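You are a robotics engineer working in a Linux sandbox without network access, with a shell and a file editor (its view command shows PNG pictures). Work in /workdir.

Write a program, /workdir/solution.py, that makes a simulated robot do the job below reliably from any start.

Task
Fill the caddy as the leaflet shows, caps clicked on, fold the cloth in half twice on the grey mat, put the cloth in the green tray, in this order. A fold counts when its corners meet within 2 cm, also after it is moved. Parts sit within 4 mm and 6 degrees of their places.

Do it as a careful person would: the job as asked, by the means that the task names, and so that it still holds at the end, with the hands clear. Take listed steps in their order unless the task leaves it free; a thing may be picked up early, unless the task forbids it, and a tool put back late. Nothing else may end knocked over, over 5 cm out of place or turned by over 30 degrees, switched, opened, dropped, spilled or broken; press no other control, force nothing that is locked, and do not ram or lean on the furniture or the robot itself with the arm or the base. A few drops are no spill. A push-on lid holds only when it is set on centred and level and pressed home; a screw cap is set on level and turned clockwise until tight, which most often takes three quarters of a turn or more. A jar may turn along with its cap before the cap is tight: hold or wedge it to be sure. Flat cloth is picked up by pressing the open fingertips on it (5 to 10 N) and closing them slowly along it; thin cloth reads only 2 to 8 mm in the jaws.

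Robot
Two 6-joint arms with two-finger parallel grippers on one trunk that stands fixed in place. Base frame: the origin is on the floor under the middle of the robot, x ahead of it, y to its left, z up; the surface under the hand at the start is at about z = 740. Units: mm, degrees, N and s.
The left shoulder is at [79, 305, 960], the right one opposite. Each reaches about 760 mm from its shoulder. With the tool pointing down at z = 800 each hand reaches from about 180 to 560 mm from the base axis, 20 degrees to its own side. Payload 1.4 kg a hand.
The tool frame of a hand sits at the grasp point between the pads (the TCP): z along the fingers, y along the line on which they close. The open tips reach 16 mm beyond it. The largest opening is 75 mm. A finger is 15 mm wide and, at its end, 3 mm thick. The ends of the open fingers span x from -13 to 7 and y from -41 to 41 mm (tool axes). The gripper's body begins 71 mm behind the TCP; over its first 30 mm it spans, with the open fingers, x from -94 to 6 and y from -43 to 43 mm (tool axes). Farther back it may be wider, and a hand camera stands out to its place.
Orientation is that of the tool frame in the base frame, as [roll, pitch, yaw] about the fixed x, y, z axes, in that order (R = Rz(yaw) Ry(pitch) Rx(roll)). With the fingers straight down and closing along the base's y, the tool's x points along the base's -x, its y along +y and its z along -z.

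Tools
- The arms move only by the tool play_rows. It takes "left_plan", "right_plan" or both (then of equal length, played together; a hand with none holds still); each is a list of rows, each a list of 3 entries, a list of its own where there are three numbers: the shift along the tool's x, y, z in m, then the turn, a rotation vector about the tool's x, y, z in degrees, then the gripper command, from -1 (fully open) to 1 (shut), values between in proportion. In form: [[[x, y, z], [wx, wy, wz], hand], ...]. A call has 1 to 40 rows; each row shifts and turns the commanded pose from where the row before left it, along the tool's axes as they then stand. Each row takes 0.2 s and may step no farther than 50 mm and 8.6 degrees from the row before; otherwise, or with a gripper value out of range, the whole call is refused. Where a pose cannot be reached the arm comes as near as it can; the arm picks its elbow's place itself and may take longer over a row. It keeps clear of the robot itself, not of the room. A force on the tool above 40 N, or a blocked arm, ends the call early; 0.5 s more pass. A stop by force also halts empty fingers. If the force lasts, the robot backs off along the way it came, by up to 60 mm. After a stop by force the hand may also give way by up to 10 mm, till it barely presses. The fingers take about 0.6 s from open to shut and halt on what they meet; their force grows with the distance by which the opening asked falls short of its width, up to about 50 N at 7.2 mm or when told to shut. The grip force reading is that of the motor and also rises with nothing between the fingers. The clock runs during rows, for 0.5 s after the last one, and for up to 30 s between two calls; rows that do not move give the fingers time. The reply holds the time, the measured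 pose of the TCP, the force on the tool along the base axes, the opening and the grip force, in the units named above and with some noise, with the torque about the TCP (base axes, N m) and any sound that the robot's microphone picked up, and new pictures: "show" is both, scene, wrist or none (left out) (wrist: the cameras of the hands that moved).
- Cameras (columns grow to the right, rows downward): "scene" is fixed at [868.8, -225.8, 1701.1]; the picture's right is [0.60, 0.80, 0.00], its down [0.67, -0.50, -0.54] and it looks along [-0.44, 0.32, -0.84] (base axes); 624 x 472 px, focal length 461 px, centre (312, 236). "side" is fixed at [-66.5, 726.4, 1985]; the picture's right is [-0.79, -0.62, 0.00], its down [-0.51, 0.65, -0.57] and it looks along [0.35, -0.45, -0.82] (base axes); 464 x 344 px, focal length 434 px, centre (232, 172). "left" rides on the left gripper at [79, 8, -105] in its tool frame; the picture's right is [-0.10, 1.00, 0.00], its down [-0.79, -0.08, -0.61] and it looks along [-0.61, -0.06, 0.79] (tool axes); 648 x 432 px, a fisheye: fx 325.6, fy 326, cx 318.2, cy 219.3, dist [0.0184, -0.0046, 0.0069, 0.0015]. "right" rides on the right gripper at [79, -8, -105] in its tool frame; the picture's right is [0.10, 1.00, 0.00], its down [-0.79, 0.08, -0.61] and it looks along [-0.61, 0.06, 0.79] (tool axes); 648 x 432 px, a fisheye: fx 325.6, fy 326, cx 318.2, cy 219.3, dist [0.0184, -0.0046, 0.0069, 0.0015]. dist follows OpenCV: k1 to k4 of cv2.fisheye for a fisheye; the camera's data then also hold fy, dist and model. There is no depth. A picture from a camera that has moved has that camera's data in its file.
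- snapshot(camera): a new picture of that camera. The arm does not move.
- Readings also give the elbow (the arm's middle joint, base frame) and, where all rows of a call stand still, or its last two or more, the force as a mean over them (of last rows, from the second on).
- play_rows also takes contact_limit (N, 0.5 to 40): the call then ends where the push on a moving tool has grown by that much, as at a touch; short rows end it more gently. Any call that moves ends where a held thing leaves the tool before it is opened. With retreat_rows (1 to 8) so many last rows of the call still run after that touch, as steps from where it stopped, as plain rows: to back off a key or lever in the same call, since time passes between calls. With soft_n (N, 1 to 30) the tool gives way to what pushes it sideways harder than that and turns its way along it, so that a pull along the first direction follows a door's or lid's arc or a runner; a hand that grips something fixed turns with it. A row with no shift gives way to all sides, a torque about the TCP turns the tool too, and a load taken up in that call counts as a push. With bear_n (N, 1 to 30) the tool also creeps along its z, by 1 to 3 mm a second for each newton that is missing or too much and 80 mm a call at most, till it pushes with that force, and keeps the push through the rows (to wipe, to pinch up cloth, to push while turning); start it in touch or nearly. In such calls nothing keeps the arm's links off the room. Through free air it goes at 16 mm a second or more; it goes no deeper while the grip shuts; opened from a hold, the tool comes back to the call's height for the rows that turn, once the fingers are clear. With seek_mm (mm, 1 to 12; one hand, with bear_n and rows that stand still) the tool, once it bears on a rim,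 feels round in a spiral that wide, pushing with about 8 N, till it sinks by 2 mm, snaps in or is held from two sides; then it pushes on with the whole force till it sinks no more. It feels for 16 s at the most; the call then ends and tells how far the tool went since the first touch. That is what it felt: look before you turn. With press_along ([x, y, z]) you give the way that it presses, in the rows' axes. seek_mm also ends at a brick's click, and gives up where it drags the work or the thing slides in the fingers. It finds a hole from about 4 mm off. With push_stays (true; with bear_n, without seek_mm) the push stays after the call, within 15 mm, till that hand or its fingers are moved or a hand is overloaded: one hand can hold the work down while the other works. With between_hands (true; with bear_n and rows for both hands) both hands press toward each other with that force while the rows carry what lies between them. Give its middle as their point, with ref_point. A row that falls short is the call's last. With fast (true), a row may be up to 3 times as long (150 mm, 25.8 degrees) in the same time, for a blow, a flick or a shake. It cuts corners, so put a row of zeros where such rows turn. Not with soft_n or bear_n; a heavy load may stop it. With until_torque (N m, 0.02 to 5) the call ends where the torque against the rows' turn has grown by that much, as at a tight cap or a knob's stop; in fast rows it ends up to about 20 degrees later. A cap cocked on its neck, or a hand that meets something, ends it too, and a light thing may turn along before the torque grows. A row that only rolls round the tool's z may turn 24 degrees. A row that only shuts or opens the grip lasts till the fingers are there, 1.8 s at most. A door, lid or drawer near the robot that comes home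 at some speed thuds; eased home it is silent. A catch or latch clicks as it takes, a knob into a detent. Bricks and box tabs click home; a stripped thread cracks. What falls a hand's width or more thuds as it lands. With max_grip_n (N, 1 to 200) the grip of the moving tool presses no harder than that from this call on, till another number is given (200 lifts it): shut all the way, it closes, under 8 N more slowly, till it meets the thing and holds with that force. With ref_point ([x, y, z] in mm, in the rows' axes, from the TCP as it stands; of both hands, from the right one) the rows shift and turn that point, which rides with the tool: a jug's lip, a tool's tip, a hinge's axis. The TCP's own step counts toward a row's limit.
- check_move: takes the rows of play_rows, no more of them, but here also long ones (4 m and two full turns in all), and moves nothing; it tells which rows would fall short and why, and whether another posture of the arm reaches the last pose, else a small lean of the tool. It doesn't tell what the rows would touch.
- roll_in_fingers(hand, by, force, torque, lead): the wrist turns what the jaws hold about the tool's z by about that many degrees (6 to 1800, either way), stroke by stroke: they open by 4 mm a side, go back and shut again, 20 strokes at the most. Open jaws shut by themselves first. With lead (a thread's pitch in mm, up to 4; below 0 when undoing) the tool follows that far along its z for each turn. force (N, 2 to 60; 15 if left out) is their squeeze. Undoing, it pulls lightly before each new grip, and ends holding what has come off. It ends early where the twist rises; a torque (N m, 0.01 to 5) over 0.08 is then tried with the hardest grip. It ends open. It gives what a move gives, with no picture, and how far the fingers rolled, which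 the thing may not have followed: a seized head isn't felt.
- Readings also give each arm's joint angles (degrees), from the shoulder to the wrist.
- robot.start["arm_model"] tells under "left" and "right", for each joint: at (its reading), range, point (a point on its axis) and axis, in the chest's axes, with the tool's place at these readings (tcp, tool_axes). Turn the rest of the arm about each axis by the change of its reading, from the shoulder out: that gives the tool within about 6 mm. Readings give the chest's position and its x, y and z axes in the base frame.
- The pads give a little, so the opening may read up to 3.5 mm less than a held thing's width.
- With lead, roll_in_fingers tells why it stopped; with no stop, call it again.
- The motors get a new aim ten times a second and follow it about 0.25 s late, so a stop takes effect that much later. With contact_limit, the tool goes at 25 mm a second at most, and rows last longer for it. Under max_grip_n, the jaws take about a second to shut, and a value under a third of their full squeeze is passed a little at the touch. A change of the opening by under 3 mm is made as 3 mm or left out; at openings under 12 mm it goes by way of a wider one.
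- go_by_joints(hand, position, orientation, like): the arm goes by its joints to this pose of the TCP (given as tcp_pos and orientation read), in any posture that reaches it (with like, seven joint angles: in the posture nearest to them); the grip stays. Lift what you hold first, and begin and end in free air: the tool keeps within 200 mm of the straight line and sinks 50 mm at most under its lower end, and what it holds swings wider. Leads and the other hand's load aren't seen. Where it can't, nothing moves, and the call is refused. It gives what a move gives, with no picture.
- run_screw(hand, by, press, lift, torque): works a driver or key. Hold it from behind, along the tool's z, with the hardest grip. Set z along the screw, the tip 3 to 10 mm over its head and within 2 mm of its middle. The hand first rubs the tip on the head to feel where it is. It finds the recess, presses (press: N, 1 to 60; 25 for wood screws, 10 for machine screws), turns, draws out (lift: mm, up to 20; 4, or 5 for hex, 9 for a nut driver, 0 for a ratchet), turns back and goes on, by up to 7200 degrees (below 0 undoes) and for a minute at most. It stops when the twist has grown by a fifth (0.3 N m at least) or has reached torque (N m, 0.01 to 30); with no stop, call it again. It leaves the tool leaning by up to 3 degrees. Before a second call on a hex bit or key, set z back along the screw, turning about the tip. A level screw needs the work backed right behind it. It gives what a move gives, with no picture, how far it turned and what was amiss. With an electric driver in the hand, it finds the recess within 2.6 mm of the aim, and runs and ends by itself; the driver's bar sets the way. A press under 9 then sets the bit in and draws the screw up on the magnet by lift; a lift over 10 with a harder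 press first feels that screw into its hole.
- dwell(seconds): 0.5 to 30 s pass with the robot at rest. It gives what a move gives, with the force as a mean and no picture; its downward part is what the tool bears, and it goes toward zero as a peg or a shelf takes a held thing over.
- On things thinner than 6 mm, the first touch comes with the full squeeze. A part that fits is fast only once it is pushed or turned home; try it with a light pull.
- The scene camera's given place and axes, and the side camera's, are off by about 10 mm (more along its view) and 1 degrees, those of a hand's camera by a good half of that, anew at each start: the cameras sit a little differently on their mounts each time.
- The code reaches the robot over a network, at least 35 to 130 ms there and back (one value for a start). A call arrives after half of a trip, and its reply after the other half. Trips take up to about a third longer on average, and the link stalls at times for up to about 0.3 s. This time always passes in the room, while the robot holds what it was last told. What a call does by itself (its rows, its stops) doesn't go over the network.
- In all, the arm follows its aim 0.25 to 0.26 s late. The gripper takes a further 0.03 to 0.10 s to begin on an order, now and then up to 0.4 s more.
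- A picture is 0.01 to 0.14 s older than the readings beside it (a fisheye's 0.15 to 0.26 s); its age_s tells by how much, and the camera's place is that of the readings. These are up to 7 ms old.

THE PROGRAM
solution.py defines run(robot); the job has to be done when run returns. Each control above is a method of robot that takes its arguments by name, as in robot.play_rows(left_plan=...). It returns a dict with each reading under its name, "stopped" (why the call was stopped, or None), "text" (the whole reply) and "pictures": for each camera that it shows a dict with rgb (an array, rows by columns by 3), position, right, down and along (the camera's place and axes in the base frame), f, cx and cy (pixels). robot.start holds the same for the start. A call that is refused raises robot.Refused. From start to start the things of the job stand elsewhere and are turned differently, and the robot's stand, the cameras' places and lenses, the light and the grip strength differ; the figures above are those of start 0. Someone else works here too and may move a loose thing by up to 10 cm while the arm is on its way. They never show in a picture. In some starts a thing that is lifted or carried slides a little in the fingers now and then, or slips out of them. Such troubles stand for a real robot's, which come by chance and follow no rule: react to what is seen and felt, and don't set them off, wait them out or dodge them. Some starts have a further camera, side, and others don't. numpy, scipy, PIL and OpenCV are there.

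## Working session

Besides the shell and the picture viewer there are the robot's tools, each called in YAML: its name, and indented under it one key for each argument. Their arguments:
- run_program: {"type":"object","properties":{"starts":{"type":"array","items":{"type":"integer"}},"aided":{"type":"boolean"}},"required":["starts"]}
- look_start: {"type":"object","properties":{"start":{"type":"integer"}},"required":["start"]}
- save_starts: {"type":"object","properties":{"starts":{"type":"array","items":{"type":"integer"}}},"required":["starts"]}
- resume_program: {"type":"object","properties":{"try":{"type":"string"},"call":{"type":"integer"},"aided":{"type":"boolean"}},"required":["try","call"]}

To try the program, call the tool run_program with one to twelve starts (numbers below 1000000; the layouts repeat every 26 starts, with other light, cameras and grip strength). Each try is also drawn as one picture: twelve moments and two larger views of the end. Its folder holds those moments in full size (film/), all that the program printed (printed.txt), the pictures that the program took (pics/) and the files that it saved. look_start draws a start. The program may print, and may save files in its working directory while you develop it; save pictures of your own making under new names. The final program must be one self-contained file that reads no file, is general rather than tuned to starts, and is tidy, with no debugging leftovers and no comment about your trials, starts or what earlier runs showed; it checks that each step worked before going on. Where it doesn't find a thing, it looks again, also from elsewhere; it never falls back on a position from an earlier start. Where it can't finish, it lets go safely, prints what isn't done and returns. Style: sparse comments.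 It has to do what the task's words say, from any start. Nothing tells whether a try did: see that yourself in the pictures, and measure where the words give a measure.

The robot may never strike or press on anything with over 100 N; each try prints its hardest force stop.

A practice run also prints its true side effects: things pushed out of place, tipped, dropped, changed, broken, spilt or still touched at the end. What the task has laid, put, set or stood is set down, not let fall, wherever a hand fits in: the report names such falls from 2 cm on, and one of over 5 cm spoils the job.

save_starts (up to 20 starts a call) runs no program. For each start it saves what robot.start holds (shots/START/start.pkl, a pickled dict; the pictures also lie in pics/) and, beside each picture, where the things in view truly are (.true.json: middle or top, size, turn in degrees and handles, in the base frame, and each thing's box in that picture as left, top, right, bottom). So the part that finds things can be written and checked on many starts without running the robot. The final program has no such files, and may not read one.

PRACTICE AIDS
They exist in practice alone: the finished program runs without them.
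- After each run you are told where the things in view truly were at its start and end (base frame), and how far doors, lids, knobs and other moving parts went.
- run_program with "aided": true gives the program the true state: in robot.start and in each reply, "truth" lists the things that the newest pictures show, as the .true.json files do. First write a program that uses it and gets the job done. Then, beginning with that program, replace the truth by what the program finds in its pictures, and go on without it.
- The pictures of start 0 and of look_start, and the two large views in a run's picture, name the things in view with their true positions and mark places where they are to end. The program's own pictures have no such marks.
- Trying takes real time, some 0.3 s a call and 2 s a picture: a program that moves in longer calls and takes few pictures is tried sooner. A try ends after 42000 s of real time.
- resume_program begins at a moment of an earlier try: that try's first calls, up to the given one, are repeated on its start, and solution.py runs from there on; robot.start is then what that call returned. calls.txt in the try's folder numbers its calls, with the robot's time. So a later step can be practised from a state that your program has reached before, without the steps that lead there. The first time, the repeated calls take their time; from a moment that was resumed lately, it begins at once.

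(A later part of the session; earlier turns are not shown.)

run_program:
  starts: [402,409,194,201,204,205,183,185,193,196,200,190]
  aided: true

```text
start 402: the program ran to its end; ended at 1006 s after 501 calls; force stops 0; side effects: none; picture: runs/218_start402/film.png
truly, at the start (base frame, mm): marker caddy middle [571.0, 362.0, 763.0], turned -6.0 degrees; black marker middle [423.0, 497.0, 755.0], turned -90.0 degrees; blue marker middle [423.0, 585.0, 755.0], turned -90.0 degrees; red marker middle [423.0, 455.0, 755.0], turned -90.0 degrees; green marker middle [423.0, 541.0, 755.0], turned -90.0 degrees; board eraser middle [563.0, 501.0, 755.0], turned -7.0 degrees; board spray bottle middle [325.0, 233.0, 798.0], turned 72.0 degrees; black marker cap middle [327.0, 352.0, 750.0], turned 163.0 degrees; blue marker cap middle [429.0, 307.0, 750.0], turned -158.0 degrees; red marker cap middle [325.0, 452.0, 750.0], turned -124.0 degrees; green marker cap middle [723.0, 469.0, 750.0], turned -174.0 degrees; cloth middle [534.0, 95.0, 744.0], its own corners [[363.0, 227.0, 743.0], [400.0, -76.0, 743.0], [705.0, -32.0, 743.0], [670.0, 253.0, 743.0]], 99% lying open; grey mat top [534.0, 95.0, 742.0], turned -90.0 degrees; tray top [695.0, -223.0, 744.0], turned -107.0 degrees
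truly, at the end (base frame, mm): marker caddy middle [653.0, 346.0, 764.0], turned 12.0 degrees; black marker middle [582.0, 362.0, 810.0], turned -137.0 degrees; blue marker middle [624.0, 372.0, 810.0], turned -125.0 degrees; red marker middle [668.0, 381.0, 810.0], turned -125.0 degrees; green marker middle [711.0, 390.0, 810.0], turned -101.0 degrees; board eraser middle [633.0, 320.0, 763.0], turned 13.0 degrees; board spray bottle middle [715.0, 341.0, 805.0], turned -176.0 degrees; black marker cap middle [582.0, 364.0, 865.0], turned -109.0 degrees; blue marker cap middle [624.0, 373.0, 865.0], turned -108.0 degrees; red marker cap middle [668.0, 382.0, 865.0], turned -108.0 degrees; green marker cap middle [711.0, 391.0, 865.0], turned -116.0 degrees; cloth middle [534.0, 95.0, 744.0], its own corners [[363.0, 227.0, 743.0], [400.0, -76.0, 743.0], [705.0, -32.0, 743.0], [670.0, 253.0, 743.0]], 99% lying open; grey mat top [534.0, 95.0, 742.0], turned -90.0 degrees; tray top [695.0, -223.0, 744.0], turned -107.0 degrees
calls 501 real 1249

start 409: the program ran to its end; ended at 868 s after 452 calls; force stops 0; side effects: none; picture: runs/218_start409/film.png
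truly, at the start (base frame, mm): marker caddy middle [594.0, 340.0, 763.0], turned 20.0 degrees; black marker middle [373.0, 397.0, 755.0], turned -90.0 degrees; blue marker middle [373.0, 485.0, 755.0], turned -90.0 degrees; red marker middle [373.0, 355.0, 755.0], turned -90.0 degrees; green marker middle [373.0, 441.0, 755.0], turned -90.0 degrees; board eraser middle [714.0, 474.0, 755.0], turned -168.0 degrees; board spray bottle middle [455.0, 248.0, 798.0], turned 80.0 degrees; black marker cap middle [329.0, 261.0, 750.0], turned -118.0 degrees; blue marker cap middle [257.0, 318.0, 750.0], turned -71.0 degrees; red marker cap middle [521.0, 462.0, 750.0], turned 68.0 degrees; green marker cap middle [276.0, 413.0, 750.0], turned -89.0 degrees; cloth middle [507.0, -25.0, 744.0], its own corners [[322.0, 87.0, 743.0], [393.0, -210.0, 743.0], [691.0, -132.0, 741.0], [624.0, 148.0, 743.0]], 99% lying open; grey mat top [484.0, -5.0, 742.0], turned -90.0 degrees; tray top [647.0, -322.0, 744.0], turned -82.0 degrees
truly, at the end (base frame, mm): marker caddy middle [594.0, 340.0, 763.0], turned 20.0 degrees; black marker middle [522.0, 347.0, 810.0], turned -130.0 degrees; blue marker middle [563.0, 361.0, 810.0], turned -126.0 degrees; red marker middle [604.0, 376.0, 810.0], turned -118.0 degrees; green marker middle [646.0, 391.0, 810.0], turned -127.0 degrees; board eraser middle [576.0, 313.0, 761.0], turned -161.0 degrees; board spray bottle middle [658.0, 340.0, 804.0], turned 117.0 degrees; black marker cap middle [522.0, 347.0, 864.0], turned 124.0 degrees; blue marker cap middle [563.0, 361.0, 864.0], turned 138.0 degrees; red marker cap middle [604.0, 376.0, 864.0], turned 153.0 degrees; green marker cap middle [646.0, 391.0, 864.0], turned 140.0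 degrees; cloth middle [507.0, -25.0, 744.0], its own corners [[322.0, 87.0, 743.0], [393.0, -210.0, 743.0], [691.0, -132.0, 741.0], [624.0, 148.0, 743.0]], 99% lying open; grey mat top [484.0, -5.0, 742.0], turned -90.0 degrees; tray top [647.0, -322.0, 744.0], turned -82.0 degrees
calls 452 real 1097

start 194: the program ran to its end; ended at 809 s after 409 calls; force stops 0; side effects: none; picture: runs/218_start194/film.png
truly, at the start (base frame, mm): marker caddy middle [571.0, 362.0, 763.0], turned -6.0 degrees; black marker middle [423.0, 497.0, 755.0], turned -90.0 degrees; blue marker middle [423.0, 585.0, 755.0], turned -90.0 degrees; red marker middle [423.0, 455.0, 755.0], turned -90.0 degrees; green marker middle [423.0, 541.0, 755.0], turned -90.0 degrees; board eraser middle [563.0, 501.0, 755.0], turned -7.0 degrees; board spray bottle middle [325.0, 233.0, 798.0], turned 72.0 degrees; black marker cap middle [327.0, 352.0, 750.0], turned 163.0 degrees; blue marker cap middle [429.0, 307.0, 750.0], turned -158.0 degrees; red marker cap middle [325.0, 452.0, 750.0], turned -124.0 degrees; green marker cap middle [723.0, 469.0, 750.0], turned -174.0 degrees; cloth middle [534.0, 95.0, 744.0], its own corners [[363.0, 227.0, 743.0], [400.0, -76.0, 743.0], [705.0, -32.0, 743.0], [670.0, 253.0, 743.0]], 99% lying open; grey mat top [534.0, 95.0, 742.0], turned -90.0 degrees; tray top [695.0, -223.0, 744.0], turned -107.0 degrees
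truly, at the end (base frame, mm): marker caddy middle [548.0, 333.0, 764.0], turned -6.0 degrees; black marker middle [485.0, 371.0, 810.0], turned -51.0 degrees; blue marker middle [529.0, 367.0, 810.0], turned -142.0 degrees; red marker middle [574.0, 362.0, 810.0], turned -143.0 degrees; green marker middle [616.0, 357.0, 810.0], turned -131.0 degrees; board eraser middle [519.0, 316.0, 763.0], turned -5.0 degrees; board spray bottle middle [608.0, 306.0, 806.0], turned -149.0 degrees; black marker cap middle [485.0, 372.0, 865.0], turned -106.0 degrees; blue marker cap middle [529.0, 368.0, 865.0], turned -115.0 degrees; red marker cap middle [574.0, 363.0, 865.0], turned -106.0 degrees; green marker cap middle [616.0, 359.0, 865.0], turned 135.0 degrees; cloth middle [534.0, 95.0, 744.0], its own corners [[363.0, 227.0, 743.0], [400.0, -76.0, 743.0], [705.0, -32.0, 743.0], [670.0, 253.0, 743.0]], 99% lying open; grey mat top [534.0, 95.0, 742.0], turned -90.0 degrees; tray top [695.0, -223.0, 744.0], turned -107.0 degrees
calls 409 real 1105

start 201: the program ran to its end; ended at 872 s after 443 calls; force stops 0; side effects: none; picture: runs/218_start201/film.png
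truly, at the start (base frame, mm): marker caddy middle [594.0, 340.0, 763.0], turned 20.0 degrees; black marker middle [373.0, 397.0, 755.0], turned -90.0 degrees; blue marker middle [373.0, 485.0, 755.0], turned -90.0 degrees; red marker middle [373.0, 355.0, 755.0], turned -90.0 degrees; green marker middle [373.0, 441.0, 755.0], turned -90.0 degrees; board eraser middle [714.0, 474.0, 755.0], turned -168.0 degrees; board spray bottle middle [455.0, 248.0, 798.0], turned 80.0 degrees; black marker cap middle [329.0, 261.0, 750.0], turned -118.0 degrees; blue marker cap middle [257.0, 318.0, 750.0], turned -71.0 degrees; red marker cap middle [521.0, 462.0, 750.0], turned 68.0 degrees; green marker cap middle [276.0, 413.0, 750.0], turned -89.0 degrees; cloth middle [507.0, -25.0, 744.0], its own corners [[322.0, 87.0, 743.0], [393.0, -210.0, 743.0], [691.0, -132.0, 741.0], [624.0, 148.0, 743.0]], 99% lying open; grey mat top [484.0, -5.0, 742.0], turned -90.0 degrees; tray top [647.0, -322.0, 744.0], turned -82.0 degrees
truly, at the end (base frame, mm): marker caddy middle [594.0, 340.0, 763.0], turned 20.0 degrees; black marker middle [522.0, 347.0, 810.0], turned -128.0 degrees; blue marker middle [563.0, 361.0, 810.0], turned -129.0 degrees; red marker middle [605.0, 375.0, 810.0], turned -115.0 degrees; green marker middle [646.0, 391.0, 810.0], turned -127.0 degrees; board eraser middle [574.0, 311.0, 761.0], turned -160.0 degrees; board spray bottle middle [657.0, 340.0, 804.0], turned 101.0 degrees; black marker cap middle [522.0, 347.0, 864.0], turned 104.0 degrees; blue marker cap middle [563.0, 361.0, 864.0], turned 140.0 degrees; red marker cap middle [605.0, 375.0, 864.0], turned 151.0 degrees; green marker cap middle [646.0, 391.0, 864.0], turned 151.0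 degrees; cloth middle [507.0, -25.0, 744.0], its own corners [[322.0, 87.0, 743.0], [393.0, -210.0, 743.0], [691.0, -132.0, 741.0], [624.0, 148.0, 743.0]], 99% lying open; grey mat top [484.0, -5.0, 742.0], turned -90.0 degrees; tray top [647.0, -322.0, 744.0], turned -82.0 degrees
calls 443 real 1127

start 204: the program ran to its end; ended at 899 s after 457 calls; force stops 0; side effects: none; picture: runs/218_start204/film.png
truly, at the start (base frame, mm): marker caddy middle [589.0, 200.0, 763.0], turned -90.0 degrees; black marker middle [423.0, 297.0, 755.0], turned -90.0 degrees; blue marker middle [423.0, 385.0, 755.0], turned -90.0 degrees; red marker middle [423.0, 255.0, 755.0], turned -90.0 degrees; green marker middle [423.0, 341.0, 755.0], turned -90.0 degrees; board eraser middle [595.0, 369.0, 755.0], turned -155.0 degrees; board spray bottle middle [480.0, 180.0, 798.0], turned -35.0 degrees; black marker cap middle [350.0, 95.0, 750.0], turned 29.0 degrees; blue marker cap middle [322.0, 309.0, 750.0], turned 0.0 degrees; red marker cap middle [674.0, 239.0, 750.0], turned 13.0 degrees; green marker cap middle [475.0, 123.0, 750.0], turned -176.0 degrees; cloth middle [582.0, -85.0, 744.0], its own corners [[408.0, 44.0, 743.0], [451.0, -259.0, 743.0], [755.0, -209.0, 741.0], [715.0, 77.0, 743.0]], 99% lying open; grey mat top [534.0, -105.0, 742.0], turned -90.0 degrees; tray top [609.0, -443.0, 744.0], turned -91.0 degrees
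truly, at the end (base frame, mm): marker caddy middle [589.0, 200.0, 763.0], turned -90.0 degrees; black marker middle [619.0, 266.0, 810.0], turned -65.0 degrees; blue marker middle [619.0, 222.0, 810.0], turned -101.0 degrees; red marker middle [618.0, 178.0, 810.0], turned -114.0 degrees; green marker middle [620.0, 134.0, 810.0], turned -54.0 degrees; board eraser middle [569.0, 225.0, 761.0], turned 90.0 degrees; board spray bottle middle [570.0, 141.0, 804.0], turned -80.0 degrees; black marker cap middle [619.0, 266.0, 864.0], turned 171.0 degrees; blue marker cap middle [619.0, 222.0, 864.0], turned 169.0 degrees; red marker cap middle [618.0, 178.0, 864.0], turned 152.0 degrees; green marker cap middle [620.0, 134.0, 864.0], turned -116.0 degrees; cloth middle [582.0, -85.0, 744.0], its own corners [[408.0, 44.0, 743.0], [451.0, -259.0, 743.0], [755.0, -209.0, 741.0], [715.0, 77.0, 743.0]], 99% lying open; grey mat top [534.0, -105.0, 742.0], turned -90.0 degrees; tray top [609.0, -443.0, 744.0], turned -91.0 degrees
calls 457 real 1155

start 205: the program ran to its end; ended at 875 s after 442 calls; force stops 0; side effects: none; picture: runs/218_start205/film.png
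truly, at the start (base frame, mm): marker caddy middle [540.0, 184.0, 763.0], turned -91.0 degrees; black marker middle [373.0, 297.0, 755.0], turned -90.0 degrees; blue marker middle [373.0, 385.0, 755.0], turned -90.0 degrees; red marker middle [373.0, 255.0, 755.0], turned -90.0 degrees; green marker middle [373.0, 341.0, 755.0], turned -90.0 degrees; board eraser middle [633.0, 368.0, 755.0], turned -149.0 degrees; board spray bottle middle [518.0, 320.0, 798.0], turned -155.0 degrees; black marker cap middle [306.0, 106.0, 750.0], turned 169.0 degrees; blue marker cap middle [408.0, 153.0, 750.0], turned 133.0 degrees; red marker cap middle [688.0, 108.0, 750.0], turned 177.0 degrees; green marker cap middle [425.0, 99.0, 750.0], turned -174.0 degrees; cloth middle [439.0, -120.0, 744.0], its own corners [[269.0, 13.0, 741.0], [304.0, -290.0, 743.0], [609.0, -248.0, 743.0], [576.0, 38.0, 743.0]], 99% lying open; grey mat top [484.0, -105.0, 742.0], turned -90.0 degrees; tray top [595.0, -416.0, 744.0], turned -98.0 degrees
truly, at the end (base frame, mm): marker caddy middle [540.0, 184.0, 763.0], turned -91.0 degrees; black marker middle [572.0, 249.0, 810.0], turned -83.0 degrees; blue marker middle [570.0, 205.0, 810.0], turned -56.0 degrees; red marker middle [570.0, 160.0, 810.0], turned -81.0 degrees; green marker middle [569.0, 117.0, 810.0], turned -29.0 degrees; board eraser middle [519.0, 210.0, 761.0], turned 89.0 degrees; board spray bottle middle [518.0, 125.0, 804.0], turned -162.0 degrees; black marker cap middle [572.0, 249.0, 864.0], turned 178.0 degrees; blue marker cap middle [570.0, 205.0, 864.0], turned -140.0 degrees; red marker cap middle [570.0, 160.0, 864.0], turned 103.0 degrees; green marker cap middle [569.0, 117.0, 864.0], turned -123.0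 degrees; cloth middle [439.0, -120.0, 744.0], its own corners [[269.0, 13.0, 741.0], [304.0, -290.0, 743.0], [609.0, -248.0, 743.0], [576.0, 38.0, 743.0]], 99% lying open; grey mat top [484.0, -105.0, 742.0], turned -90.0 degrees; tray top [595.0, -416.0, 744.0], turned -98.0 degrees
calls 442 real 1136

start 183: the program ran to its end; ended at 854 s after 448 calls; force stops 0; side effects: none; picture: runs/218_start183/film.png
truly, at the start (base frame, mm): marker caddy middle [689.0, 77.0, 763.0], turned -174.0 degrees; black marker middle [473.0, 147.0, 755.0], turned -90.0 degrees; blue marker middle [473.0, 235.0, 755.0], turned -90.0 degrees; red marker middle [473.0, 105.0, 755.0], turned -90.0 degrees; green marker middle [473.0, 191.0, 755.0], turned -90.0 degrees; board eraser middle [657.0, 225.0, 755.0], turned -103.0 degrees; board spray bottle middle [375.0, -120.0, 798.0], turned -109.0 degrees; black marker cap middle [454.0, 25.0, 750.0], turned 161.0 degrees; blue marker cap middle [392.0, -14.0, 750.0], turned -91.0 degrees; red marker cap middle [631.0, -65.0, 752.0], turned -139.0 degrees; green marker cap middle [362.0, 231.0, 750.0], turned 118.0 degrees; cloth middle [613.0, -254.0, 744.0], its own corners [[433.0, -133.0, 743.0], [491.0, -433.0, 743.0], [792.0, -370.0, 741.0], [738.0, -86.0, 743.0]], 99% lying open; grey mat top [584.0, -255.0, 742.0], turned -90.0 degrees; tray top [654.0, -588.0, 744.0], turned -84.0 degrees
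truly, at the end (base frame, mm): marker caddy middle [689.0, 75.0, 763.0], turned -173.0 degrees; black marker middle [758.0, 54.0, 810.0], turned -129.0 degrees; blue marker middle [714.0, 48.0, 810.0], turned -118.0 degrees; red marker middle [671.0, 43.0, 810.0], turned -74.0 degrees; green marker middle [627.0, 36.0, 810.0], turned -68.0 degrees; board eraser middle [712.0, 97.0, 761.0], turned -173.0 degrees; board spray bottle middle [627.0, 89.0, 804.0], turned -54.0 degrees; black marker cap middle [758.0, 54.0, 864.0], turned 138.0 degrees; blue marker cap middle [714.0, 48.0, 864.0], turned 122.0 degrees; red marker cap middle [671.0, 43.0, 864.0], turned 169.0 degrees; green marker cap middle [627.0, 36.0, 864.0], turned 116.0 degrees; cloth middle [613.0, -254.0, 744.0], its own corners [[433.0, -133.0, 743.0], [491.0, -433.0, 743.0], [792.0, -370.0, 741.0], [738.0, -86.0, 743.0]], 99% lying open; grey mat top [584.0, -255.0, 742.0], turned -90.0 degrees; tray top [654.0, -588.0, 744.0], turned -84.0 degrees
calls 448 real 1147

start 185: the program ran to its end; ended at 814 s after 416 calls; force stops 0; side effects: none; picture: runs/218_start185/film.png
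truly, at the start (base frame, mm): marker caddy middle [557.0, 248.0, 763.0], turned -171.0 degrees; black marker middle [373.0, 397.0, 755.0], turned -90.0 degrees; blue marker middle [373.0, 485.0, 755.0], turned -90.0 degrees; red marker middle [373.0, 355.0, 755.0], turned -90.0 degrees; green marker middle [373.0, 441.0, 755.0], turned -90.0 degrees; board eraser middle [669.0, 444.0, 755.0], turned 115.0 degrees; board spray bottle middle [512.0, 400.0, 798.0], turned -144.0 degrees; black marker cap middle [531.0, 483.0, 750.0], turned 92.0 degrees; blue marker cap middle [363.0, 272.0, 750.0], turned -70.0 degrees; red marker cap middle [464.0, 522.0, 750.0], turned -166.0 degrees; green marker cap middle [273.0, 469.0, 750.0], turned 80.0 degrees; cloth middle [473.0, -29.0, 744.0], its own corners [[293.0, 92.0, 743.0], [351.0, -208.0, 743.0], [652.0, -145.0, 743.0], [598.0, 139.0, 743.0]], 99% lying open; grey mat top [484.0, -5.0, 742.0], turned -90.0 degrees; tray top [680.0, -327.0, 744.0], turned -90.0 degrees
truly, at the end (base frame, mm): marker caddy middle [557.0, 248.0, 763.0], turned -171.0 degrees; black marker middle [628.0, 229.0, 810.0], turned -8.0 degrees; blue marker middle [584.0, 222.0, 810.0], turned -138.0 degrees; red marker middle [540.0, 215.0, 810.0], turned -87.0 degrees; green marker middle [496.0, 208.0, 810.0], turned -27.0 degrees; board eraser middle [579.0, 272.0, 761.0], turned -171.0 degrees; board spray bottle middle [495.0, 260.0, 804.0], turned 112.0 degrees; black marker cap middle [628.0, 229.0, 864.0], turned 141.0 degrees; blue marker cap middle [584.0, 222.0, 864.0], turned 131.0 degrees; red marker cap middle [540.0, 215.0, 864.0], turned 98.0 degrees; green marker cap middle [496.0, 208.0, 864.0], turned -151.0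 degrees; cloth middle [473.0, -29.0, 744.0], its own corners [[293.0, 92.0, 743.0], [351.0, -208.0, 743.0], [652.0, -145.0, 743.0], [598.0, 139.0, 743.0]], 99% lying open; grey mat top [484.0, -5.0, 742.0], turned -90.0 degrees; tray top [680.0, -327.0, 744.0], turned -90.0 degrees
calls 416 real 1063

start 193: the program ran to its end; ended at 908 s after 440 calls; force stops 0; side effects: none; picture: runs/218_start193/film.png
truly, at the start (base frame, mm): marker caddy middle [539.0, 300.0, 763.0], turned -90.0 degrees; black marker middle [373.0, 397.0, 755.0], turned -90.0 degrees; blue marker middle [373.0, 485.0, 755.0], turned -90.0 degrees; red marker middle [373.0, 355.0, 755.0], turned -90.0 degrees; green marker middle [373.0, 441.0, 755.0], turned -90.0 degrees; board eraser middle [629.0, 298.0, 755.0], turned -92.0 degrees; board spray bottle middle [408.0, 210.0, 798.0], turned -75.0 degrees; black marker cap middle [654.0, 428.0, 750.0], turned -149.0 degrees; blue marker cap middle [272.0, 336.0, 750.0], turned 53.0 degrees; red marker cap middle [321.0, 265.0, 750.0], turned 180.0 degrees; green marker cap middle [325.0, 205.0, 750.0], turned -41.0 degrees; cloth middle [458.0, 2.0, 744.0], its own corners [[303.0, 154.0, 743.0], [305.0, -152.0, 743.0], [613.0, -145.0, 743.0], [612.0, 144.0, 743.0]], 100% lying open; grey mat top [484.0, -5.0, 742.0], turned -90.0 degrees; tray top [663.0, -322.0, 744.0], turned -97.0 degrees
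truly, at the end (base frame, mm): marker caddy middle [501.0, 302.0, 763.0], turned -90.0 degrees; black marker middle [530.0, 368.0, 810.0], turned -135.0 degrees; blue marker middle [531.0, 324.0, 810.0], turned -66.0 degrees; red marker middle [532.0, 281.0, 810.0], turned -125.0 degrees; green marker middle [532.0, 237.0, 810.0], turned -135.0 degrees; board eraser middle [481.0, 328.0, 761.0], turned 91.0 degrees; board spray bottle middle [483.0, 243.0, 804.0], turned -160.0 degrees; black marker cap middle [530.0, 368.0, 864.0], turned 120.0 degrees; blue marker cap middle [531.0, 324.0, 864.0], turned 171.0 degrees; red marker cap middle [532.0, 281.0, 864.0], turned 151.0 degrees; green marker cap middle [532.0, 237.0, 864.0], turned 155.0 degrees; cloth middle [458.0, 2.0, 744.0], its own corners [[303.0, 154.0, 743.0], [305.0, -152.0, 743.0], [613.0, -145.0, 743.0], [612.0, 144.0, 743.0]], 100% lying open; grey mat top [484.0, -5.0, 742.0], turned -90.0 degrees; tray top [663.0, -322.0, 744.0], turned -97.0 degrees
calls 440 real 1192

start 196: the program ran to its end; ended at 796 s after 413 calls; force stops 0; side effects: none; picture: runs/218_start196/film.png
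truly, at the start (base frame, mm): marker caddy middle [522.0, 297.0, 763.0], turned -86.0 degrees; black marker middle [373.0, 347.0, 755.0], turned -90.0 degrees; blue marker middle [373.0, 435.0, 755.0], turned -90.0 degrees; red marker middle [373.0, 305.0, 755.0], turned -90.0 degrees; green marker middle [373.0, 391.0, 755.0], turned -90.0 degrees; board eraser middle [652.0, 215.0, 755.0], turned -85.0 degrees; board spray bottle middle [535.0, 440.0, 798.0], turned 80.0 degrees; black marker cap middle [367.0, 246.0, 750.0], turned -37.0 degrees; blue marker cap middle [290.0, 194.0, 750.0], turned 41.0 degrees; red marker cap middle [377.0, 160.0, 750.0], turned 153.0 degrees; green marker cap middle [428.0, 218.0, 750.0], turned -153.0 degrees; cloth middle [520.0, -78.0, 744.0], its own corners [[362.0, 70.0, 743.0], [370.0, -235.0, 743.0], [678.0, -221.0, 743.0], [671.0, 67.0, 743.0]], 99% lying open; grey mat top [484.0, -55.0, 742.0], turned -90.0 degrees; tray top [715.0, -398.0, 744.0], turned -92.0 degrees
truly, at the end (base frame, mm): marker caddy middle [522.0, 297.0, 763.0], turned -86.0 degrees; black marker middle [547.0, 366.0, 810.0], turned -120.0 degrees; blue marker middle [551.0, 321.0, 810.0], turned -61.0 degrees; red marker middle [553.0, 276.0, 810.0], turned -130.0 degrees; green marker middle [557.0, 233.0, 810.0], turned -41.0 degrees; board eraser middle [499.0, 324.0, 761.0], turned 93.0 degrees; board spray bottle middle [506.0, 236.0, 804.0], turned 59.0 degrees; black marker cap middle [547.0, 366.0, 864.0], turned 154.0 degrees; blue marker cap middle [551.0, 321.0, 864.0], turned 147.0 degrees; red marker cap middle [553.0, 276.0, 864.0], turned -135.0 degrees; green marker cap middle [557.0, 233.0, 864.0], turned -106.0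 degrees; cloth middle [520.0, -78.0, 744.0], its own corners [[362.0, 70.0, 743.0], [370.0, -235.0, 743.0], [678.0, -221.0, 743.0], [671.0, 67.0, 743.0]], 99% lying open; grey mat top [484.0, -55.0, 742.0], turned -90.0 degrees; tray top [715.0, -398.0, 744.0], turned -92.0 degrees
calls 413 real 1084

start 200: the program ran to its end; ended at 983 s after 498 calls; force stops 0; side effects: none; picture: runs/218_start200/film.png
truly, at the start (base frame, mm): marker caddy middle [691.0, 256.0, 763.0], turned 2.0 degrees; black marker middle [473.0, 397.0, 755.0], turned -90.0 degrees; blue marker middle [473.0, 485.0, 755.0], turned -90.0 degrees; red marker middle [473.0, 355.0, 755.0], turned -90.0 degrees; green marker middle [473.0, 441.0, 755.0], turned -90.0 degrees; board eraser middle [718.0, 420.0, 755.0], turned 51.0 degrees; board spray bottle middle [516.0, 222.0, 798.0], turned 91.0 degrees; black marker cap middle [392.0, 222.0, 750.0], turned -145.0 degrees; blue marker cap middle [440.0, 222.0, 750.0], turned -79.0 degrees; red marker cap middle [358.0, 466.0, 750.0], turned -42.0 degrees; green marker cap middle [533.0, 302.0, 750.0], turned -52.0 degrees; cloth middle [584.0, -5.0, 744.0], its own corners [[413.0, 127.0, 743.0], [450.0, -176.0, 743.0], [755.0, -132.0, 743.0], [720.0, 153.0, 743.0]], 99% lying open; grey mat top [584.0, -5.0, 742.0], turned -90.0 degrees; tray top [759.0, -339.0, 744.0], turned -96.0 degrees
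truly, at the end (base frame, mm): marker caddy middle [691.0, 256.0, 763.0], turned 2.0 degrees; black marker middle [624.0, 283.0, 810.0], turned -134.0 degrees; blue marker middle [669.0, 285.0, 810.0], turned -153.0 degrees; red marker middle [712.0, 287.0, 810.0], turned -131.0 degrees; green marker middle [756.0, 288.0, 810.0], turned -121.0 degrees; board eraser middle [664.0, 234.0, 761.0], turned 2.0 degrees; board spray bottle middle [752.0, 238.0, 804.0], turned 163.0 degrees; black marker cap middle [624.0, 283.0, 864.0], turned 133.0 degrees; blue marker cap middle [669.0, 285.0, 864.0], turned -177.0 degrees; red marker cap middle [712.0, 287.0, 864.0], turned -177.0 degrees; green marker cap middle [756.0, 288.0, 864.0], turned 140.0 degrees; cloth middle [584.0, -5.0, 744.0], its own corners [[413.0, 127.0, 743.0], [450.0, -176.0, 743.0], [755.0, -132.0, 743.0], [720.0, 153.0, 743.0]], 99% lying open; grey mat top [584.0, -5.0, 742.0], turned -90.0 degrees; tray top [759.0, -339.0, 744.0], turned -96.0 degrees
calls 498 real 1214

start 190: the program ran to its end; ended at 895 s after 450 calls; force stops 0; side effects: none; picture: runs/218_start190/film.png
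truly, at the start (base frame, mm): marker caddy middle [509.0, 365.0, 763.0], turned -87.0 degrees; black marker middle [373.0, 447.0, 755.0], turned -90.0 degrees; blue marker middle [373.0, 535.0, 755.0], turned -90.0 degrees; red marker middle [373.0, 405.0, 755.0], turned -90.0 degrees; green marker middle [373.0, 491.0, 755.0], turned -90.0 degrees; board eraser middle [637.0, 502.0, 755.0], turned -116.0 degrees; board spray bottle middle [415.0, 343.0, 798.0], turned -106.0 degrees; black marker cap middle [613.0, 318.0, 750.0], turned 94.0 degrees; blue marker cap middle [420.0, 271.0, 750.0], turned -88.0 degrees; red marker cap middle [431.0, 579.0, 750.0], turned -26.0 degrees; green marker cap middle [342.0, 284.0, 750.0], turned -119.0 degrees; cloth middle [509.0, 49.0, 744.0], its own corners [[362.0, 208.0, 743.0], [348.0, -97.0, 743.0], [656.0, -105.0, 743.0], [670.0, 183.0, 743.0]], 98% lying open; grey mat top [484.0, 45.0, 742.0], turned -90.0 degrees; tray top [582.0, -289.0, 744.0], turned -89.0 degrees
truly, at the end (base frame, mm): marker caddy middle [509.0, 365.0, 763.0], turned -87.0 degrees; black marker middle [536.0, 432.0, 810.0], turned -123.0 degrees; blue marker middle [537.0, 389.0, 810.0], turned -113.0 degrees; red marker middle [539.0, 344.0, 810.0], turned -21.0 degrees; green marker middle [542.0, 301.0, 810.0], turned -44.0 degrees; board eraser middle [487.0, 392.0, 761.0], turned -88.0 degrees; board spray bottle middle [493.0, 305.0, 804.0], turned 169.0 degrees; black marker cap middle [536.0, 432.0, 864.0], turned 153.0 degrees; blue marker cap middle [537.0, 389.0, 864.0], turned 174.0 degrees; red marker cap middle [539.0, 344.0, 864.0], turned -147.0 degrees; green marker cap middle [542.0, 301.0, 864.0], turned 143.0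 degrees; cloth middle [509.0, 49.0, 744.0], its own corners [[362.0, 208.0, 743.0], [348.0, -97.0, 743.0], [656.0, -105.0, 743.0], [670.0, 183.0, 743.0]], 98% lying open; grey mat top [484.0, 45.0, 742.0], turned -90.0 degrees; tray top [582.0, -289.0, 744.0], turned -89.0 degrees
calls 450 real 1152
```

```bash
cd /workdir && grep -H -E "JUMP|BRING|STUCK|^stand" runs/218_*/out.txt | sed 's/runs.218_start//;s/.out.txt//' | cut -c1-130 | sed 's/  */ /g'; cat src/b_shapes.py | cut -c1-200; sed -n 1,60p src/f_things.py | cut -c1-220
```

```text
190:BRING black cap 80
190: JUMP 81 black marker cap [613. 318. 750.] [681. 351. 750.]
193:stand ['eraser'] 100 [28.1 22.9 18.5 22.2 27.9 33.2 23.4]
193:BRING caddy 80
193:stand ['eraser'] 100 [28.1 22.9 18.5 22.2 27.9 33.2 23.4]
193: JUMP 92 marker caddy [534. 300. 779.] [504. 303. 780.]
194:stand ['green cap'] 100 [23.6 23.6]
194:BRING caddy 81
194:stand ['green cap'] 100 [23.6 23.6]
194: JUMP 95 marker caddy [550. 361. 769.] [540. 342. 769.]
194: JUMP 95 blue marker cap [429. 307. 750.] [424. 302. 750.]
200: STUCK the eraser does not go in 425
201: JUMP 312 black marker cap [329. 261. 750.] [393. 201. 750.]
201: STUCK the black cap has moved 313
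204:BRING red cap 81
205:BRING red cap 80
205: JUMP 91 red marker cap [688. 108. 750.] [693. 117. 750.]
205: JUMP 94 red marker cap [693. 117. 782.] [498. 387. 783.]
402: JUMP 79 marker caddy [571. 362. 763.] [636. 370. 763.]
402: JUMP 80 marker caddy [636. 370. 763.] [649. 372. 763.]
402:stand ['green cap'] 100 [27.9 31.9 34.4 26.9]
402:BRING caddy 84
402:stand ['green cap'] 100 [27.9 31.9 34.4 26.9]
402: JUMP 96 marker caddy [647. 344. 772.] [657. 345. 772.]
402: STUCK the blue marker does not go in 175
402: STUCK the black marker does not go in 251
TABLE = 740.
MAT, MAT_HALF = 742., 190.
MOUNT = {'left': (np.array([79.08, 8.75, -105.33]), rot(2, 95.58) @ rot(0, -37.76)),
         'right': (np.array([79.07, -6.61, -105.26]), rot(2, 84.4) @ rot(0, -37.74))}
FINGER = np.array([[7, 16], [-5.5, 16], [-62, -38], [-88, -49], [-88, -70], [7, -70.]])


class Pose:
    """A rigid placement, or an array of them."""

    def __init__(self, p=(0., 0., 0.), R=np.eye(3)):
        self.p, self.R = np.array(p, float), np.array(R, float)

    def __mul__(self, other):
        return Pose(self.p + (self.R @ other.p[..., None])[..., 0], self.R @ other.R)

    def __getitem__(self, index):
        shape = np.broadcast_shapes(self.p.shape[:-1], self.R.shape[:-2])
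        return Pose(np.broadcast_to(self.p, shape + (3,))[index], np.broadcast_to(self.R, shape + (3, 3))[index])

    def __iter__(self):
        return (self[k] for k in range(len(self[...].p)))

    def inv(self):
        back = np.swapaxes(self.R, -1, -2)
        return Pose(-(back @ self.p[..., None])[..., 0], back)

    def carry(self, points):
        return points @ np.swapaxes(self.R, -1, -2) + self.p[..., None, :]

    def shifted(self, v):
        return Pose(self.p + v, self.R)

    def toward(self, other, t):
        t = np.asarray(t, float)[..., None]
        return Pose(self.p + t * (other.p - self.p), self.R @ turn(t * turn_of(self.R.T @ other.R)))


def flat(x, y, z, yaw=0.):
    return Pose([x, y, z], rot(2, yaw))


class Solid:
    """A box, or a cylinder about z, given by its half sizes; a pad rounds it off all round."""

    def __init__(self, pose, half, round_=False, pad=0.):
        self.pose, self.half, self.round, self.pad = pose, np.array(half, float), round_, pad

    def at(self, pose):
        return Solid(pose * self.pose, self.half, self.round, self.pad)

    def bottom(self):
        x, y, z = np.abs(self.pose.R[2]) * self.half
        return self.pose.p[2] - z - (np.hypot(x, y) if self.round else x + y)

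    def distance(self, points):
        d = np.abs((points - self.pose.p) @ self.pose.R)
        if self.round:
            a, b = np.hypot(d[..., 0], d[..., 1]) - self.half[0], d[..., 2] - self.half[2]
            return np.hypot(np.maximum(a, 0), np.maximum(b, 0)) + np.minimum(np.maximum(a, b), 0)
        d -= self.half
        return norm(np.maximum(d, 0)) + np.minimum(d.max(-1), 0)


def box(x0, x1, y0, y1, z0, z1):
    low, high = np.array([x0, y0, z0], float), np.array([x1, y1, z1], float)
    return Solid(Pose((low + high) / 2), (high - low) / 2)


def rod(z0, z1, radius):
    return Solid(Pose([0, 0, (z0 + z1) / 2]), [radius, radius, (z1 - z0) / 2], True)


def gap(solids, balls, cap=30.):
    """Least distance, up to cap, from balls (..., n, 4: centre and radius) to solids."""
    points = balls.reshape(-1, 4)
    least, (x, y, z, radius) = np.full(len(points), cap), np.ascontiguousarray(points.T)
    for solid in solids:
        reach, near = np.abs(solid.pose.R) @ solid.half + solid.pad + cap, np.arange(len(points))
        for axis, values in ((2, z), (0, x), (1, y)):
            near = near[np.abs(values[near] - solid.pose.p[axis]) < reach[axis] + radius[near]]
        least[near] = np.minimum(least[near], solid.distance(points[near, :3]) - solid.pad - radius[near])
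    return least.reshape(balls.shape[:-1]).min(-1)


def along(corners, step, closed=True):
    """Points at most step apart along a polygon."""
    corners = np.asarray(corners, float)
    ends = np.roll(corners, -1, 0) if closed else corners[1:]
    return np.concatenate([np.linspace(a, b, int(norm(b - a) / step) + 1, endpoint=False) for a, b in zip(corners, ends)])


def finger_points(opening, sign, step):
    rim = along(FINGER, step)
    plate = np.r_[rim, [[0, 0], [-8, -12], [-8, -30], [-25, -30], [-8, -50], [-35, -50], [-60, -55]]]
    thick = np.interp(plate[:, 1], [-57, -5, 16], [27, 6, 2.8])
    return np.concatenate([np.c_[plate[:, 0], sign * (opening / 2 + t), plate[:, 1]] for t in (0 * thick, thick)])


def hand_balls(side, openings):
    fingers = np.concatenate([finger_points(opening, sign, 9) for opening in np.atleast_1d(openings) for sign in (-1, 1)])
    body = [[x, y, -86, 17] for x in (-80, -56, -32, -8) for y in (-30, 0, 30)]
    camera = [[*(MOUNT[side][0] - [x, 0, 0]), r] for x, r in ((0, 18), (25, 10), (45, 10), (65, 10))]
    return np.r_[np.c_[fingers, np.zeros(len(fingers))], body, camera, [[-44, 0, -125, 44]]]


def carry_balls(pose, balls):
    centres = pose.carry(balls[:, :3])
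    return np.concatenate([centres, np.broadcast_to(balls[:, 3:], centres.shape[:-1] + (1,))], -1)
INKS = ('black', 'blue', 'red', 'green')
HUES = {'red': (1, 11), 'orange': (24, 9), 'yellow': (46, 9), 'green': (137, 25), 'blue': (226, 7.5), 'cloth': (214, 14)}
HOLES = {ink: np.array([-66. + 44 * k, 30., 46.]) for k, ink in enumerate(INKS)}
FLOOR, DECK, HOLE_DEPTH = 4., 20., 40.
POCKET, RING = np.array([-27., -20., FLOOR]), np.array([61., -20., FLOOR])
MARKER_LENGTH, CAP_LENGTH, CAP_SEAT = 128., 40., 100.
BLOOM = .5
RACK_BARS = (16, 27), (75, 88)


def painted(outline):
    """Edges that show from wherever they can be seen."""
    return np.concatenate([outline, outline[:, 2:], -outline[:, 2:]], 1)


def creases(points, tangent, one, other):
    """Edges that show only as the silhouette between two faces."""
    return np.stack(np.broadcast_arrays(points, tangent, one + other, one, other), -2).reshape(-1, 5, 3)


def lathe(profile, ends):
    """Edges of a coloured piece of revolution; each end is 'free' or borders on 'white'."""
    out, step = rot(2, np.arange(48) * 7.5)[..., 0], rot(2, 3.75)
    z, r = np.array(profile, float).T
    sides = [unit(out * (z[k + 1] - z[k]) - UP * (r[k + 1] - r[k])) for k in range(len(z) - 1)]
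    edges = []
    for k, side in enumerate(sides):
        a, b = out * r[k] + UP * z[k], out * r[k + 1] + UP * z[k + 1]
        n = int((z[k + 1] - z[k]) / 2)
        edges += [creases(a + (b - a) * (i + .5) / n, unit(b - a), side @ step, side @ step.T) for i in range(n)]
    edges += [creases(out * r[k] + UP * z[k], np.cross(UP, out), *sides[k - 1:k + 1]) for k in range(1, len(sides))]
    for k, sign in ((0, -1), (-1, 1)):
        points, tangent, away = (out * r[k] + UP * z[k])[::2], np.cross(UP, out)[::2], sign * UP
        if ends[k] == 'free':
            edges.append(creases(points, tangent, sides[k][::2], away))
        elif ends[k] == 'white':
            edges.append(painted(np.stack(np.broadcast_arrays(points, tangent, away), 1)))
    return np.concatenate(edges)


def brick(x, y, z0, z1, radius=0.):
    """Edges of a box, rounded by a radius."""
    x, y, z0, z1 = x - radius, y - radius, z0 + radius, z1 - radius
    lines = [(*np.moveaxis(rim(rectangle(-x, x, -y, y, z), 4), 1, 0), face) for z, face in ((z0, -UP), (z1, UP))]
    lines += [(np.linspace([a * x, b * y, z0 + 2], [a * x, b * y, z1 - 2], 6), UP, *np.diag([a, b, 0.])[:2]) for a, b in product((1, -1), (1, -1))]
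    facet = lambda points, tangent, one, other: creases(points + radius * unit(one + other), tangent, one, other)
    return np.concatenate([facet(points, tangent, unit(k * one + (3 - k) * other), unit((k + 1) * one + (2 - k) * other))
                           for points, tangent, one, other in lines for k in range(3)])


def beads(z0, z1, radius):
    return np.array([[0, 0, z, radius] for z in np.linspace(z0 + radius, z1 - radius, int((z1 - z0) / radius))])


class Shape:
    def __init__(self, edges, solids, balls, contrast='dullness'):
        self.edges, self.solids, self.balls, self.contrast = edges, solids, balls, contrast
        self.middle = (balls[:, :3].min(0) + balls[:, :3].max(0)) / 2

    def bottom(self, pose):
```

```bash
cd /workdir && ls runs/217_start402 runs/217_start402/film; ls runs/217_start402/pics | grep png | tr '\n' ' ' | cut -c1-1500; echo; sed -n '78,82p' runs/217_start402/calls.txt | cut -c1-200; sed -n 60,110p src/f_things.py | cut -c1-200
```

```text
runs/217_start402:
calls.txt
film
film.png
pics
printed.txt
solution.py

runs/217_start402/film:
00_0s.png
01_21s.png
02_40s.png
03_66s.png
04_97s.png
05_118s.png
06_177s.png
07_248s.png
08_310s.png
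09_386s.png
10_455s.png
11_552s.png
000_left.png 000_right.png 000_scene.png 000_side.png 004_scene.png 006_left.png 009_left.png 011_left.png 014_left.png 016_left.png 019_left.png 021_left.png 024_left.png 026_left.png 029_left.png 032_left.png 034_left.png 037_left.png 039_left.png 042_left.png 044_left.png 047_left.png 049_left.png 054_right.png 057_right.png 059_right.png 062_right.png 064_right.png 067_right.png 069_right.png 072_right.png 074_right.png 077_right.png 079_right.png 082_right.png 084_right.png 086_right.png 089_right.png 092_right.png 094_right.png 096_right.png 100_left.png 103_left.png 105_left.png 108_left.png 111_left.png 118_left.png 120_left.png 123_left.png 135_left.png 137_left.png 140_left.png 147_left.png 150_left.png 155_left.png 170_left.png 172_left.png 176_left.png 185_left.png 187_left.png 189_left.png 201_left.png 203_left.png 207_left.png 213_left.png 215_left.png 217_left.png 228_left.png 231_left.png 233_left.png 235_left.png 237_left.png 239_left.png 243_left.png 245_left.png 247_left.png 249_left.png 252_left.png 254_left.png 256_left.png 258_left.png 261_left.png 264_left.png 266_left.png 

78 182.2 s play_rows
79 183.0 s play_rows
80 189.4 s play_rows
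81 190.3 s play_rows
82 194.7 s play_rows
    def bottom(self, pose):
        return min(solid.at(pose).bottom() for solid in self.solids)

    def outline(self, eye):
        sight = eye - self.edges[:, 0]
        return self.edges[np.sum(sight * self.edges[:, 3], 1) * np.sum(sight * self.edges[:, 4], 1) < 0, :3]


MARKER = Shape(np.r_[lathe([(0, 8.5), (21.5, 8.5)], ('free', 'white')), lathe([(79.5, 8.6), (99, 8.6)], ('white', None)),
                     lathe([(102, 7), (110, 7), (121, 3)], (None, None))],
               [rod(0, 100, 8.5), rod(100, 113, 7), rod(113, MARKER_LENGTH, 4)], np.r_[beads(0, 112, 9), beads(110, MARKER_LENGTH, 5)])
CAP = Shape(lathe([(.4, 10), (CAP_LENGTH - .4, 10)], ('free', 'free')), [rod(.4, CAP_LENGTH - .4, 10)], beads(0, CAP_LENGTH, 10))
BOTTLE = Shape(np.r_[lathe([(.7, 18.7), (74.5, 18.7), (87, 8.7)], ('free', None)), painted(rim(circle(0, 0, 88, 11.2), 9, -1) + np.diag(UP))],
               [rod(0, 77, 18.4), rod(77, 102, 11.1), rod(102, 117, 7)], np.r_[beads(0, 90, 18.25), beads(88, 117, 10)], 'coolness')
ERASER = Shape(brick(55, 22.4, 3.2, 30, 3), [box(-54.5, 54.5, -22.2, 22.2, 0, 30)],
               np.array([[x, y, 15.5, 15.5] for x in np.linspace(-42, 42, 6) for y in (-9, 9)]), 'pallor')
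CADDY = Shape(painted(np.concatenate([rim(circle(*hole, 9.5, 16), 9) for hole in HOLES.values()] + [
    rim(rectangle(-90, 90, 10, 50, 46), 5, -1), rim(circle(*RING[:2], DECK, 20.3), 9), rim(rectangle(-84, 30, -44.5, 4.5, DECK), 5),
    rim(rectangle(-90, 90, -50, 40, DECK), 5, -1)])),
    [box(-90, 90, 10, 50, 0, 46), box(-90, 90, -50, 10, 0, DECK)],
    np.array([[x, y, 20., 20.] for x in np.linspace(-75, 75, 7) for y in (-34, 0, 34)]))
TRAY = Shape(brick(101, 101, 0, 30), [box(97, 102, -102, 102, 0, 30).at(flat(0, 0, 0, yaw)) for yaw in (0, 90, 180, 270)], np.array([[0, 0, 15., 15.]]))


class Thing:
    def __init__(self, name, shape, colour=None):
        self.name, self.shape, self.colour = name, shape, colour
        self.pose = self.base = None
        self.clicked, self.failures = False, 0

    def middle(self):
        return (self.pose * Pose(self.shape.middle)).p

    def solids(self):
        return [solid.at(self.pose) for solid in self.shape.solids] if self.pose else []


def hidden(points, eye, solids, margin):
    rays = points[:, None] + unit(eye - points)[:, None] * np.arange(2., 150, 3)[:, None]
    return gap(solids, np.dstack([rays, np.zeros(rays.shape[:2])]), 3.) < margin


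def fit(shape, pose, views, spread, reaches=(8, 4, 2), others=(), frame=Pose(), about=None, alike=()):
    """Moves a shape onto its edges in the views; returns its pose and the share of its outline that was found, -1 if none is in sight.

    Edges are left out where other solids hide them, or where solids of a like colour stand behind them."""
    x, spread, about = np.zeros(7), np.r_[spread, BLOOM], pose.p if about is None else about
    moved = lambda x: Pose(about + x[:3], turn(x[3:6])) * pose.shifted(-about)
    reaches, spare = list(reaches), 3
    while reaches:
        reach, terms, expected = reaches[0], [], 0
```

View /workdir/runs/217_start402/film.png

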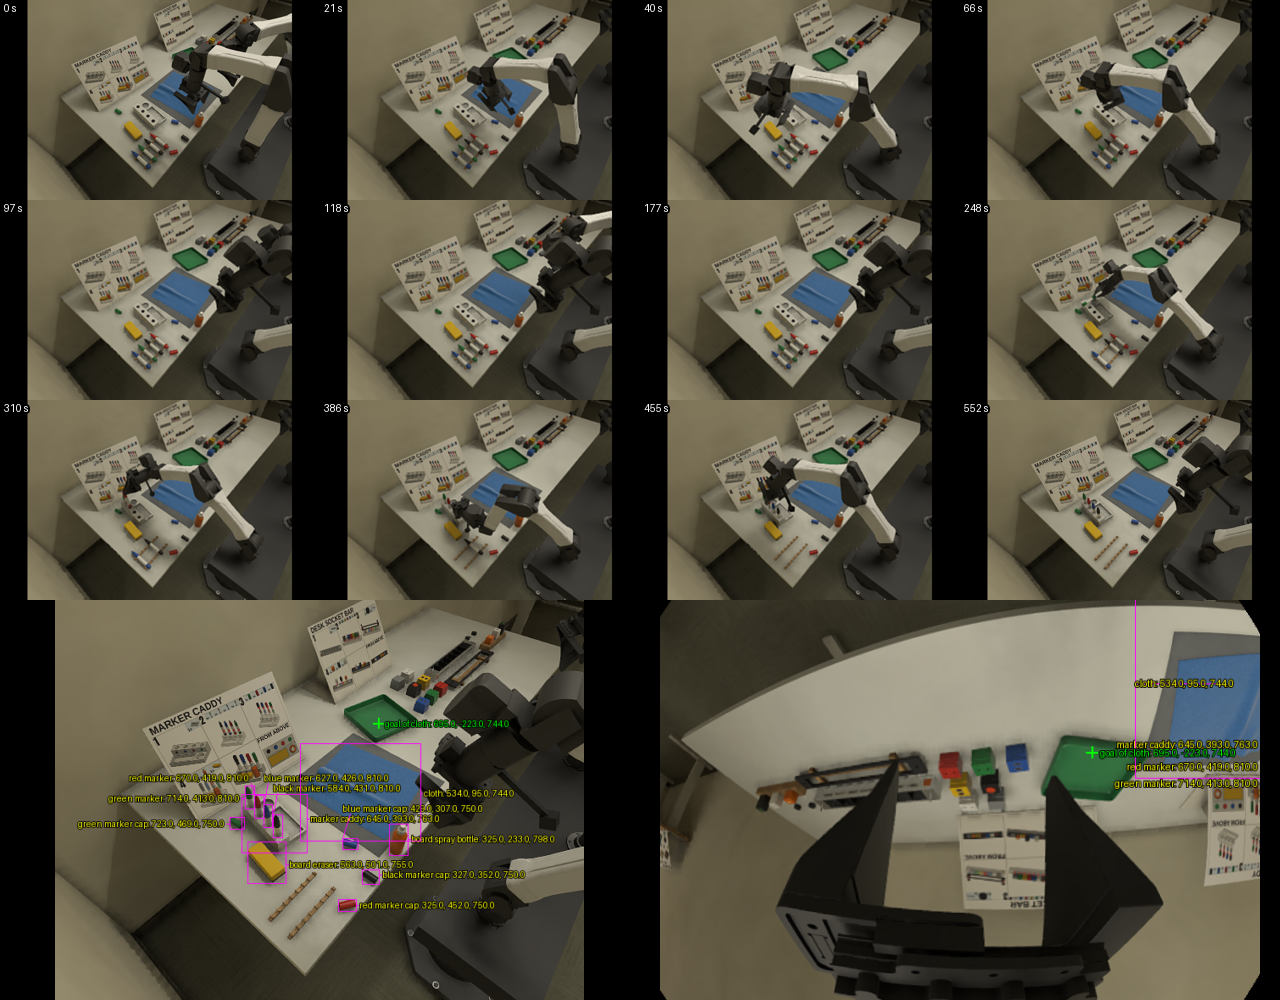

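```bash
cd /workdir && cat > t193.py <<'E'
import sys,glob,os,pickle,time
os.environ['OMP_NUM_THREADS']='1'; os.environ['OPENBLAS_NUM_THREADS']='1'
os.chdir('/workdir/tmp'); sys.path.insert(0,'/workdir')
from solution import *
class R: n=0; truth={}
def load(f):
    b=Job.__new__(Job); b.__dict__.update(undump(f,R())); return b
def latest():
    D={}
    for d in sorted(glob.glob('/workdir/runs/*_start*')):
        if int(d.split('/')[3][:3])>=175 and glob.glob(d+'/ck_*_fill_*') and glob.glob(d+'/ck_*_survey_*'): D[int(d.split('start')[1].split('_')[0])%26]=d
    return D
if __name__=='__main__':
  part=int(sys.argv[1]); rng=np.random.default_rng(part); out=[]
  for L,d in sorted(latest().items())[part::2]:
    F=sorted(glob.glob(d+'/ck_*'),key=lambda f:int(f.split('ck_')[1].split('_')[0]))
    for f in F[4:10]:
        b=load(f); thing=[t for t in b.sequence() if not t.base]
        if not thing: continue
        thing=thing[0]; home=thing.pose; n=0
        for _ in range(40):
            thing.pose=home.shifted(rng.uniform(50,100)*heading(rng.uniform(0,360))); balls=carry_balls(thing.pose,thing.shape.balls)
            e=carry_balls(b.mat.inv(),balls)
            if gap(b.fixtures[1:]+b.scenery([thing]),balls)<10 or e[:,0].min()<-225 or e[:,1].min()<165 or e[:,1].max()>560: continue
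            c=b.taking(thing); out.append((L,f,thing.name,thing.pose.p,thing.pose.R,c)); n+=1
            if c>=60: print(L,thing.name,thing.middle().round(),'caddy',b.caddy.pose.p[:2].round(),round(bearing(b.caddy.pose.R[:,0])),round(c),flush=True)
            if n==3: break
    pickle.dump(out,open('mc%d.pkl'%part,'wb'))
  print(len(out),sum(o[-1]>=100 for o in out))
E
(timeout 560 python3 t193.py 0 > tmp/mc0.txt 2>&1 & timeout 560 python3 t193.py 1 > tmp/mc1.txt 2>&1; wait); cat tmp/mc0.txt tmp/mc1.txt | cut -c1-100
```

```text
12 green cap [728. 556. 750.] caddy [640. 350.] 12 100
12 green cap [714. 541. 750.] caddy [640. 350.] 12 100
14 eraser [593. 304. 755.] caddy [488. 308.] -86 100
231 3
1 eraser [686. 283. 756.] caddy [669. 136.] -167 100
19 eraser [808. 462. 755.] caddy [602. 350.] 20 100
234 2
```

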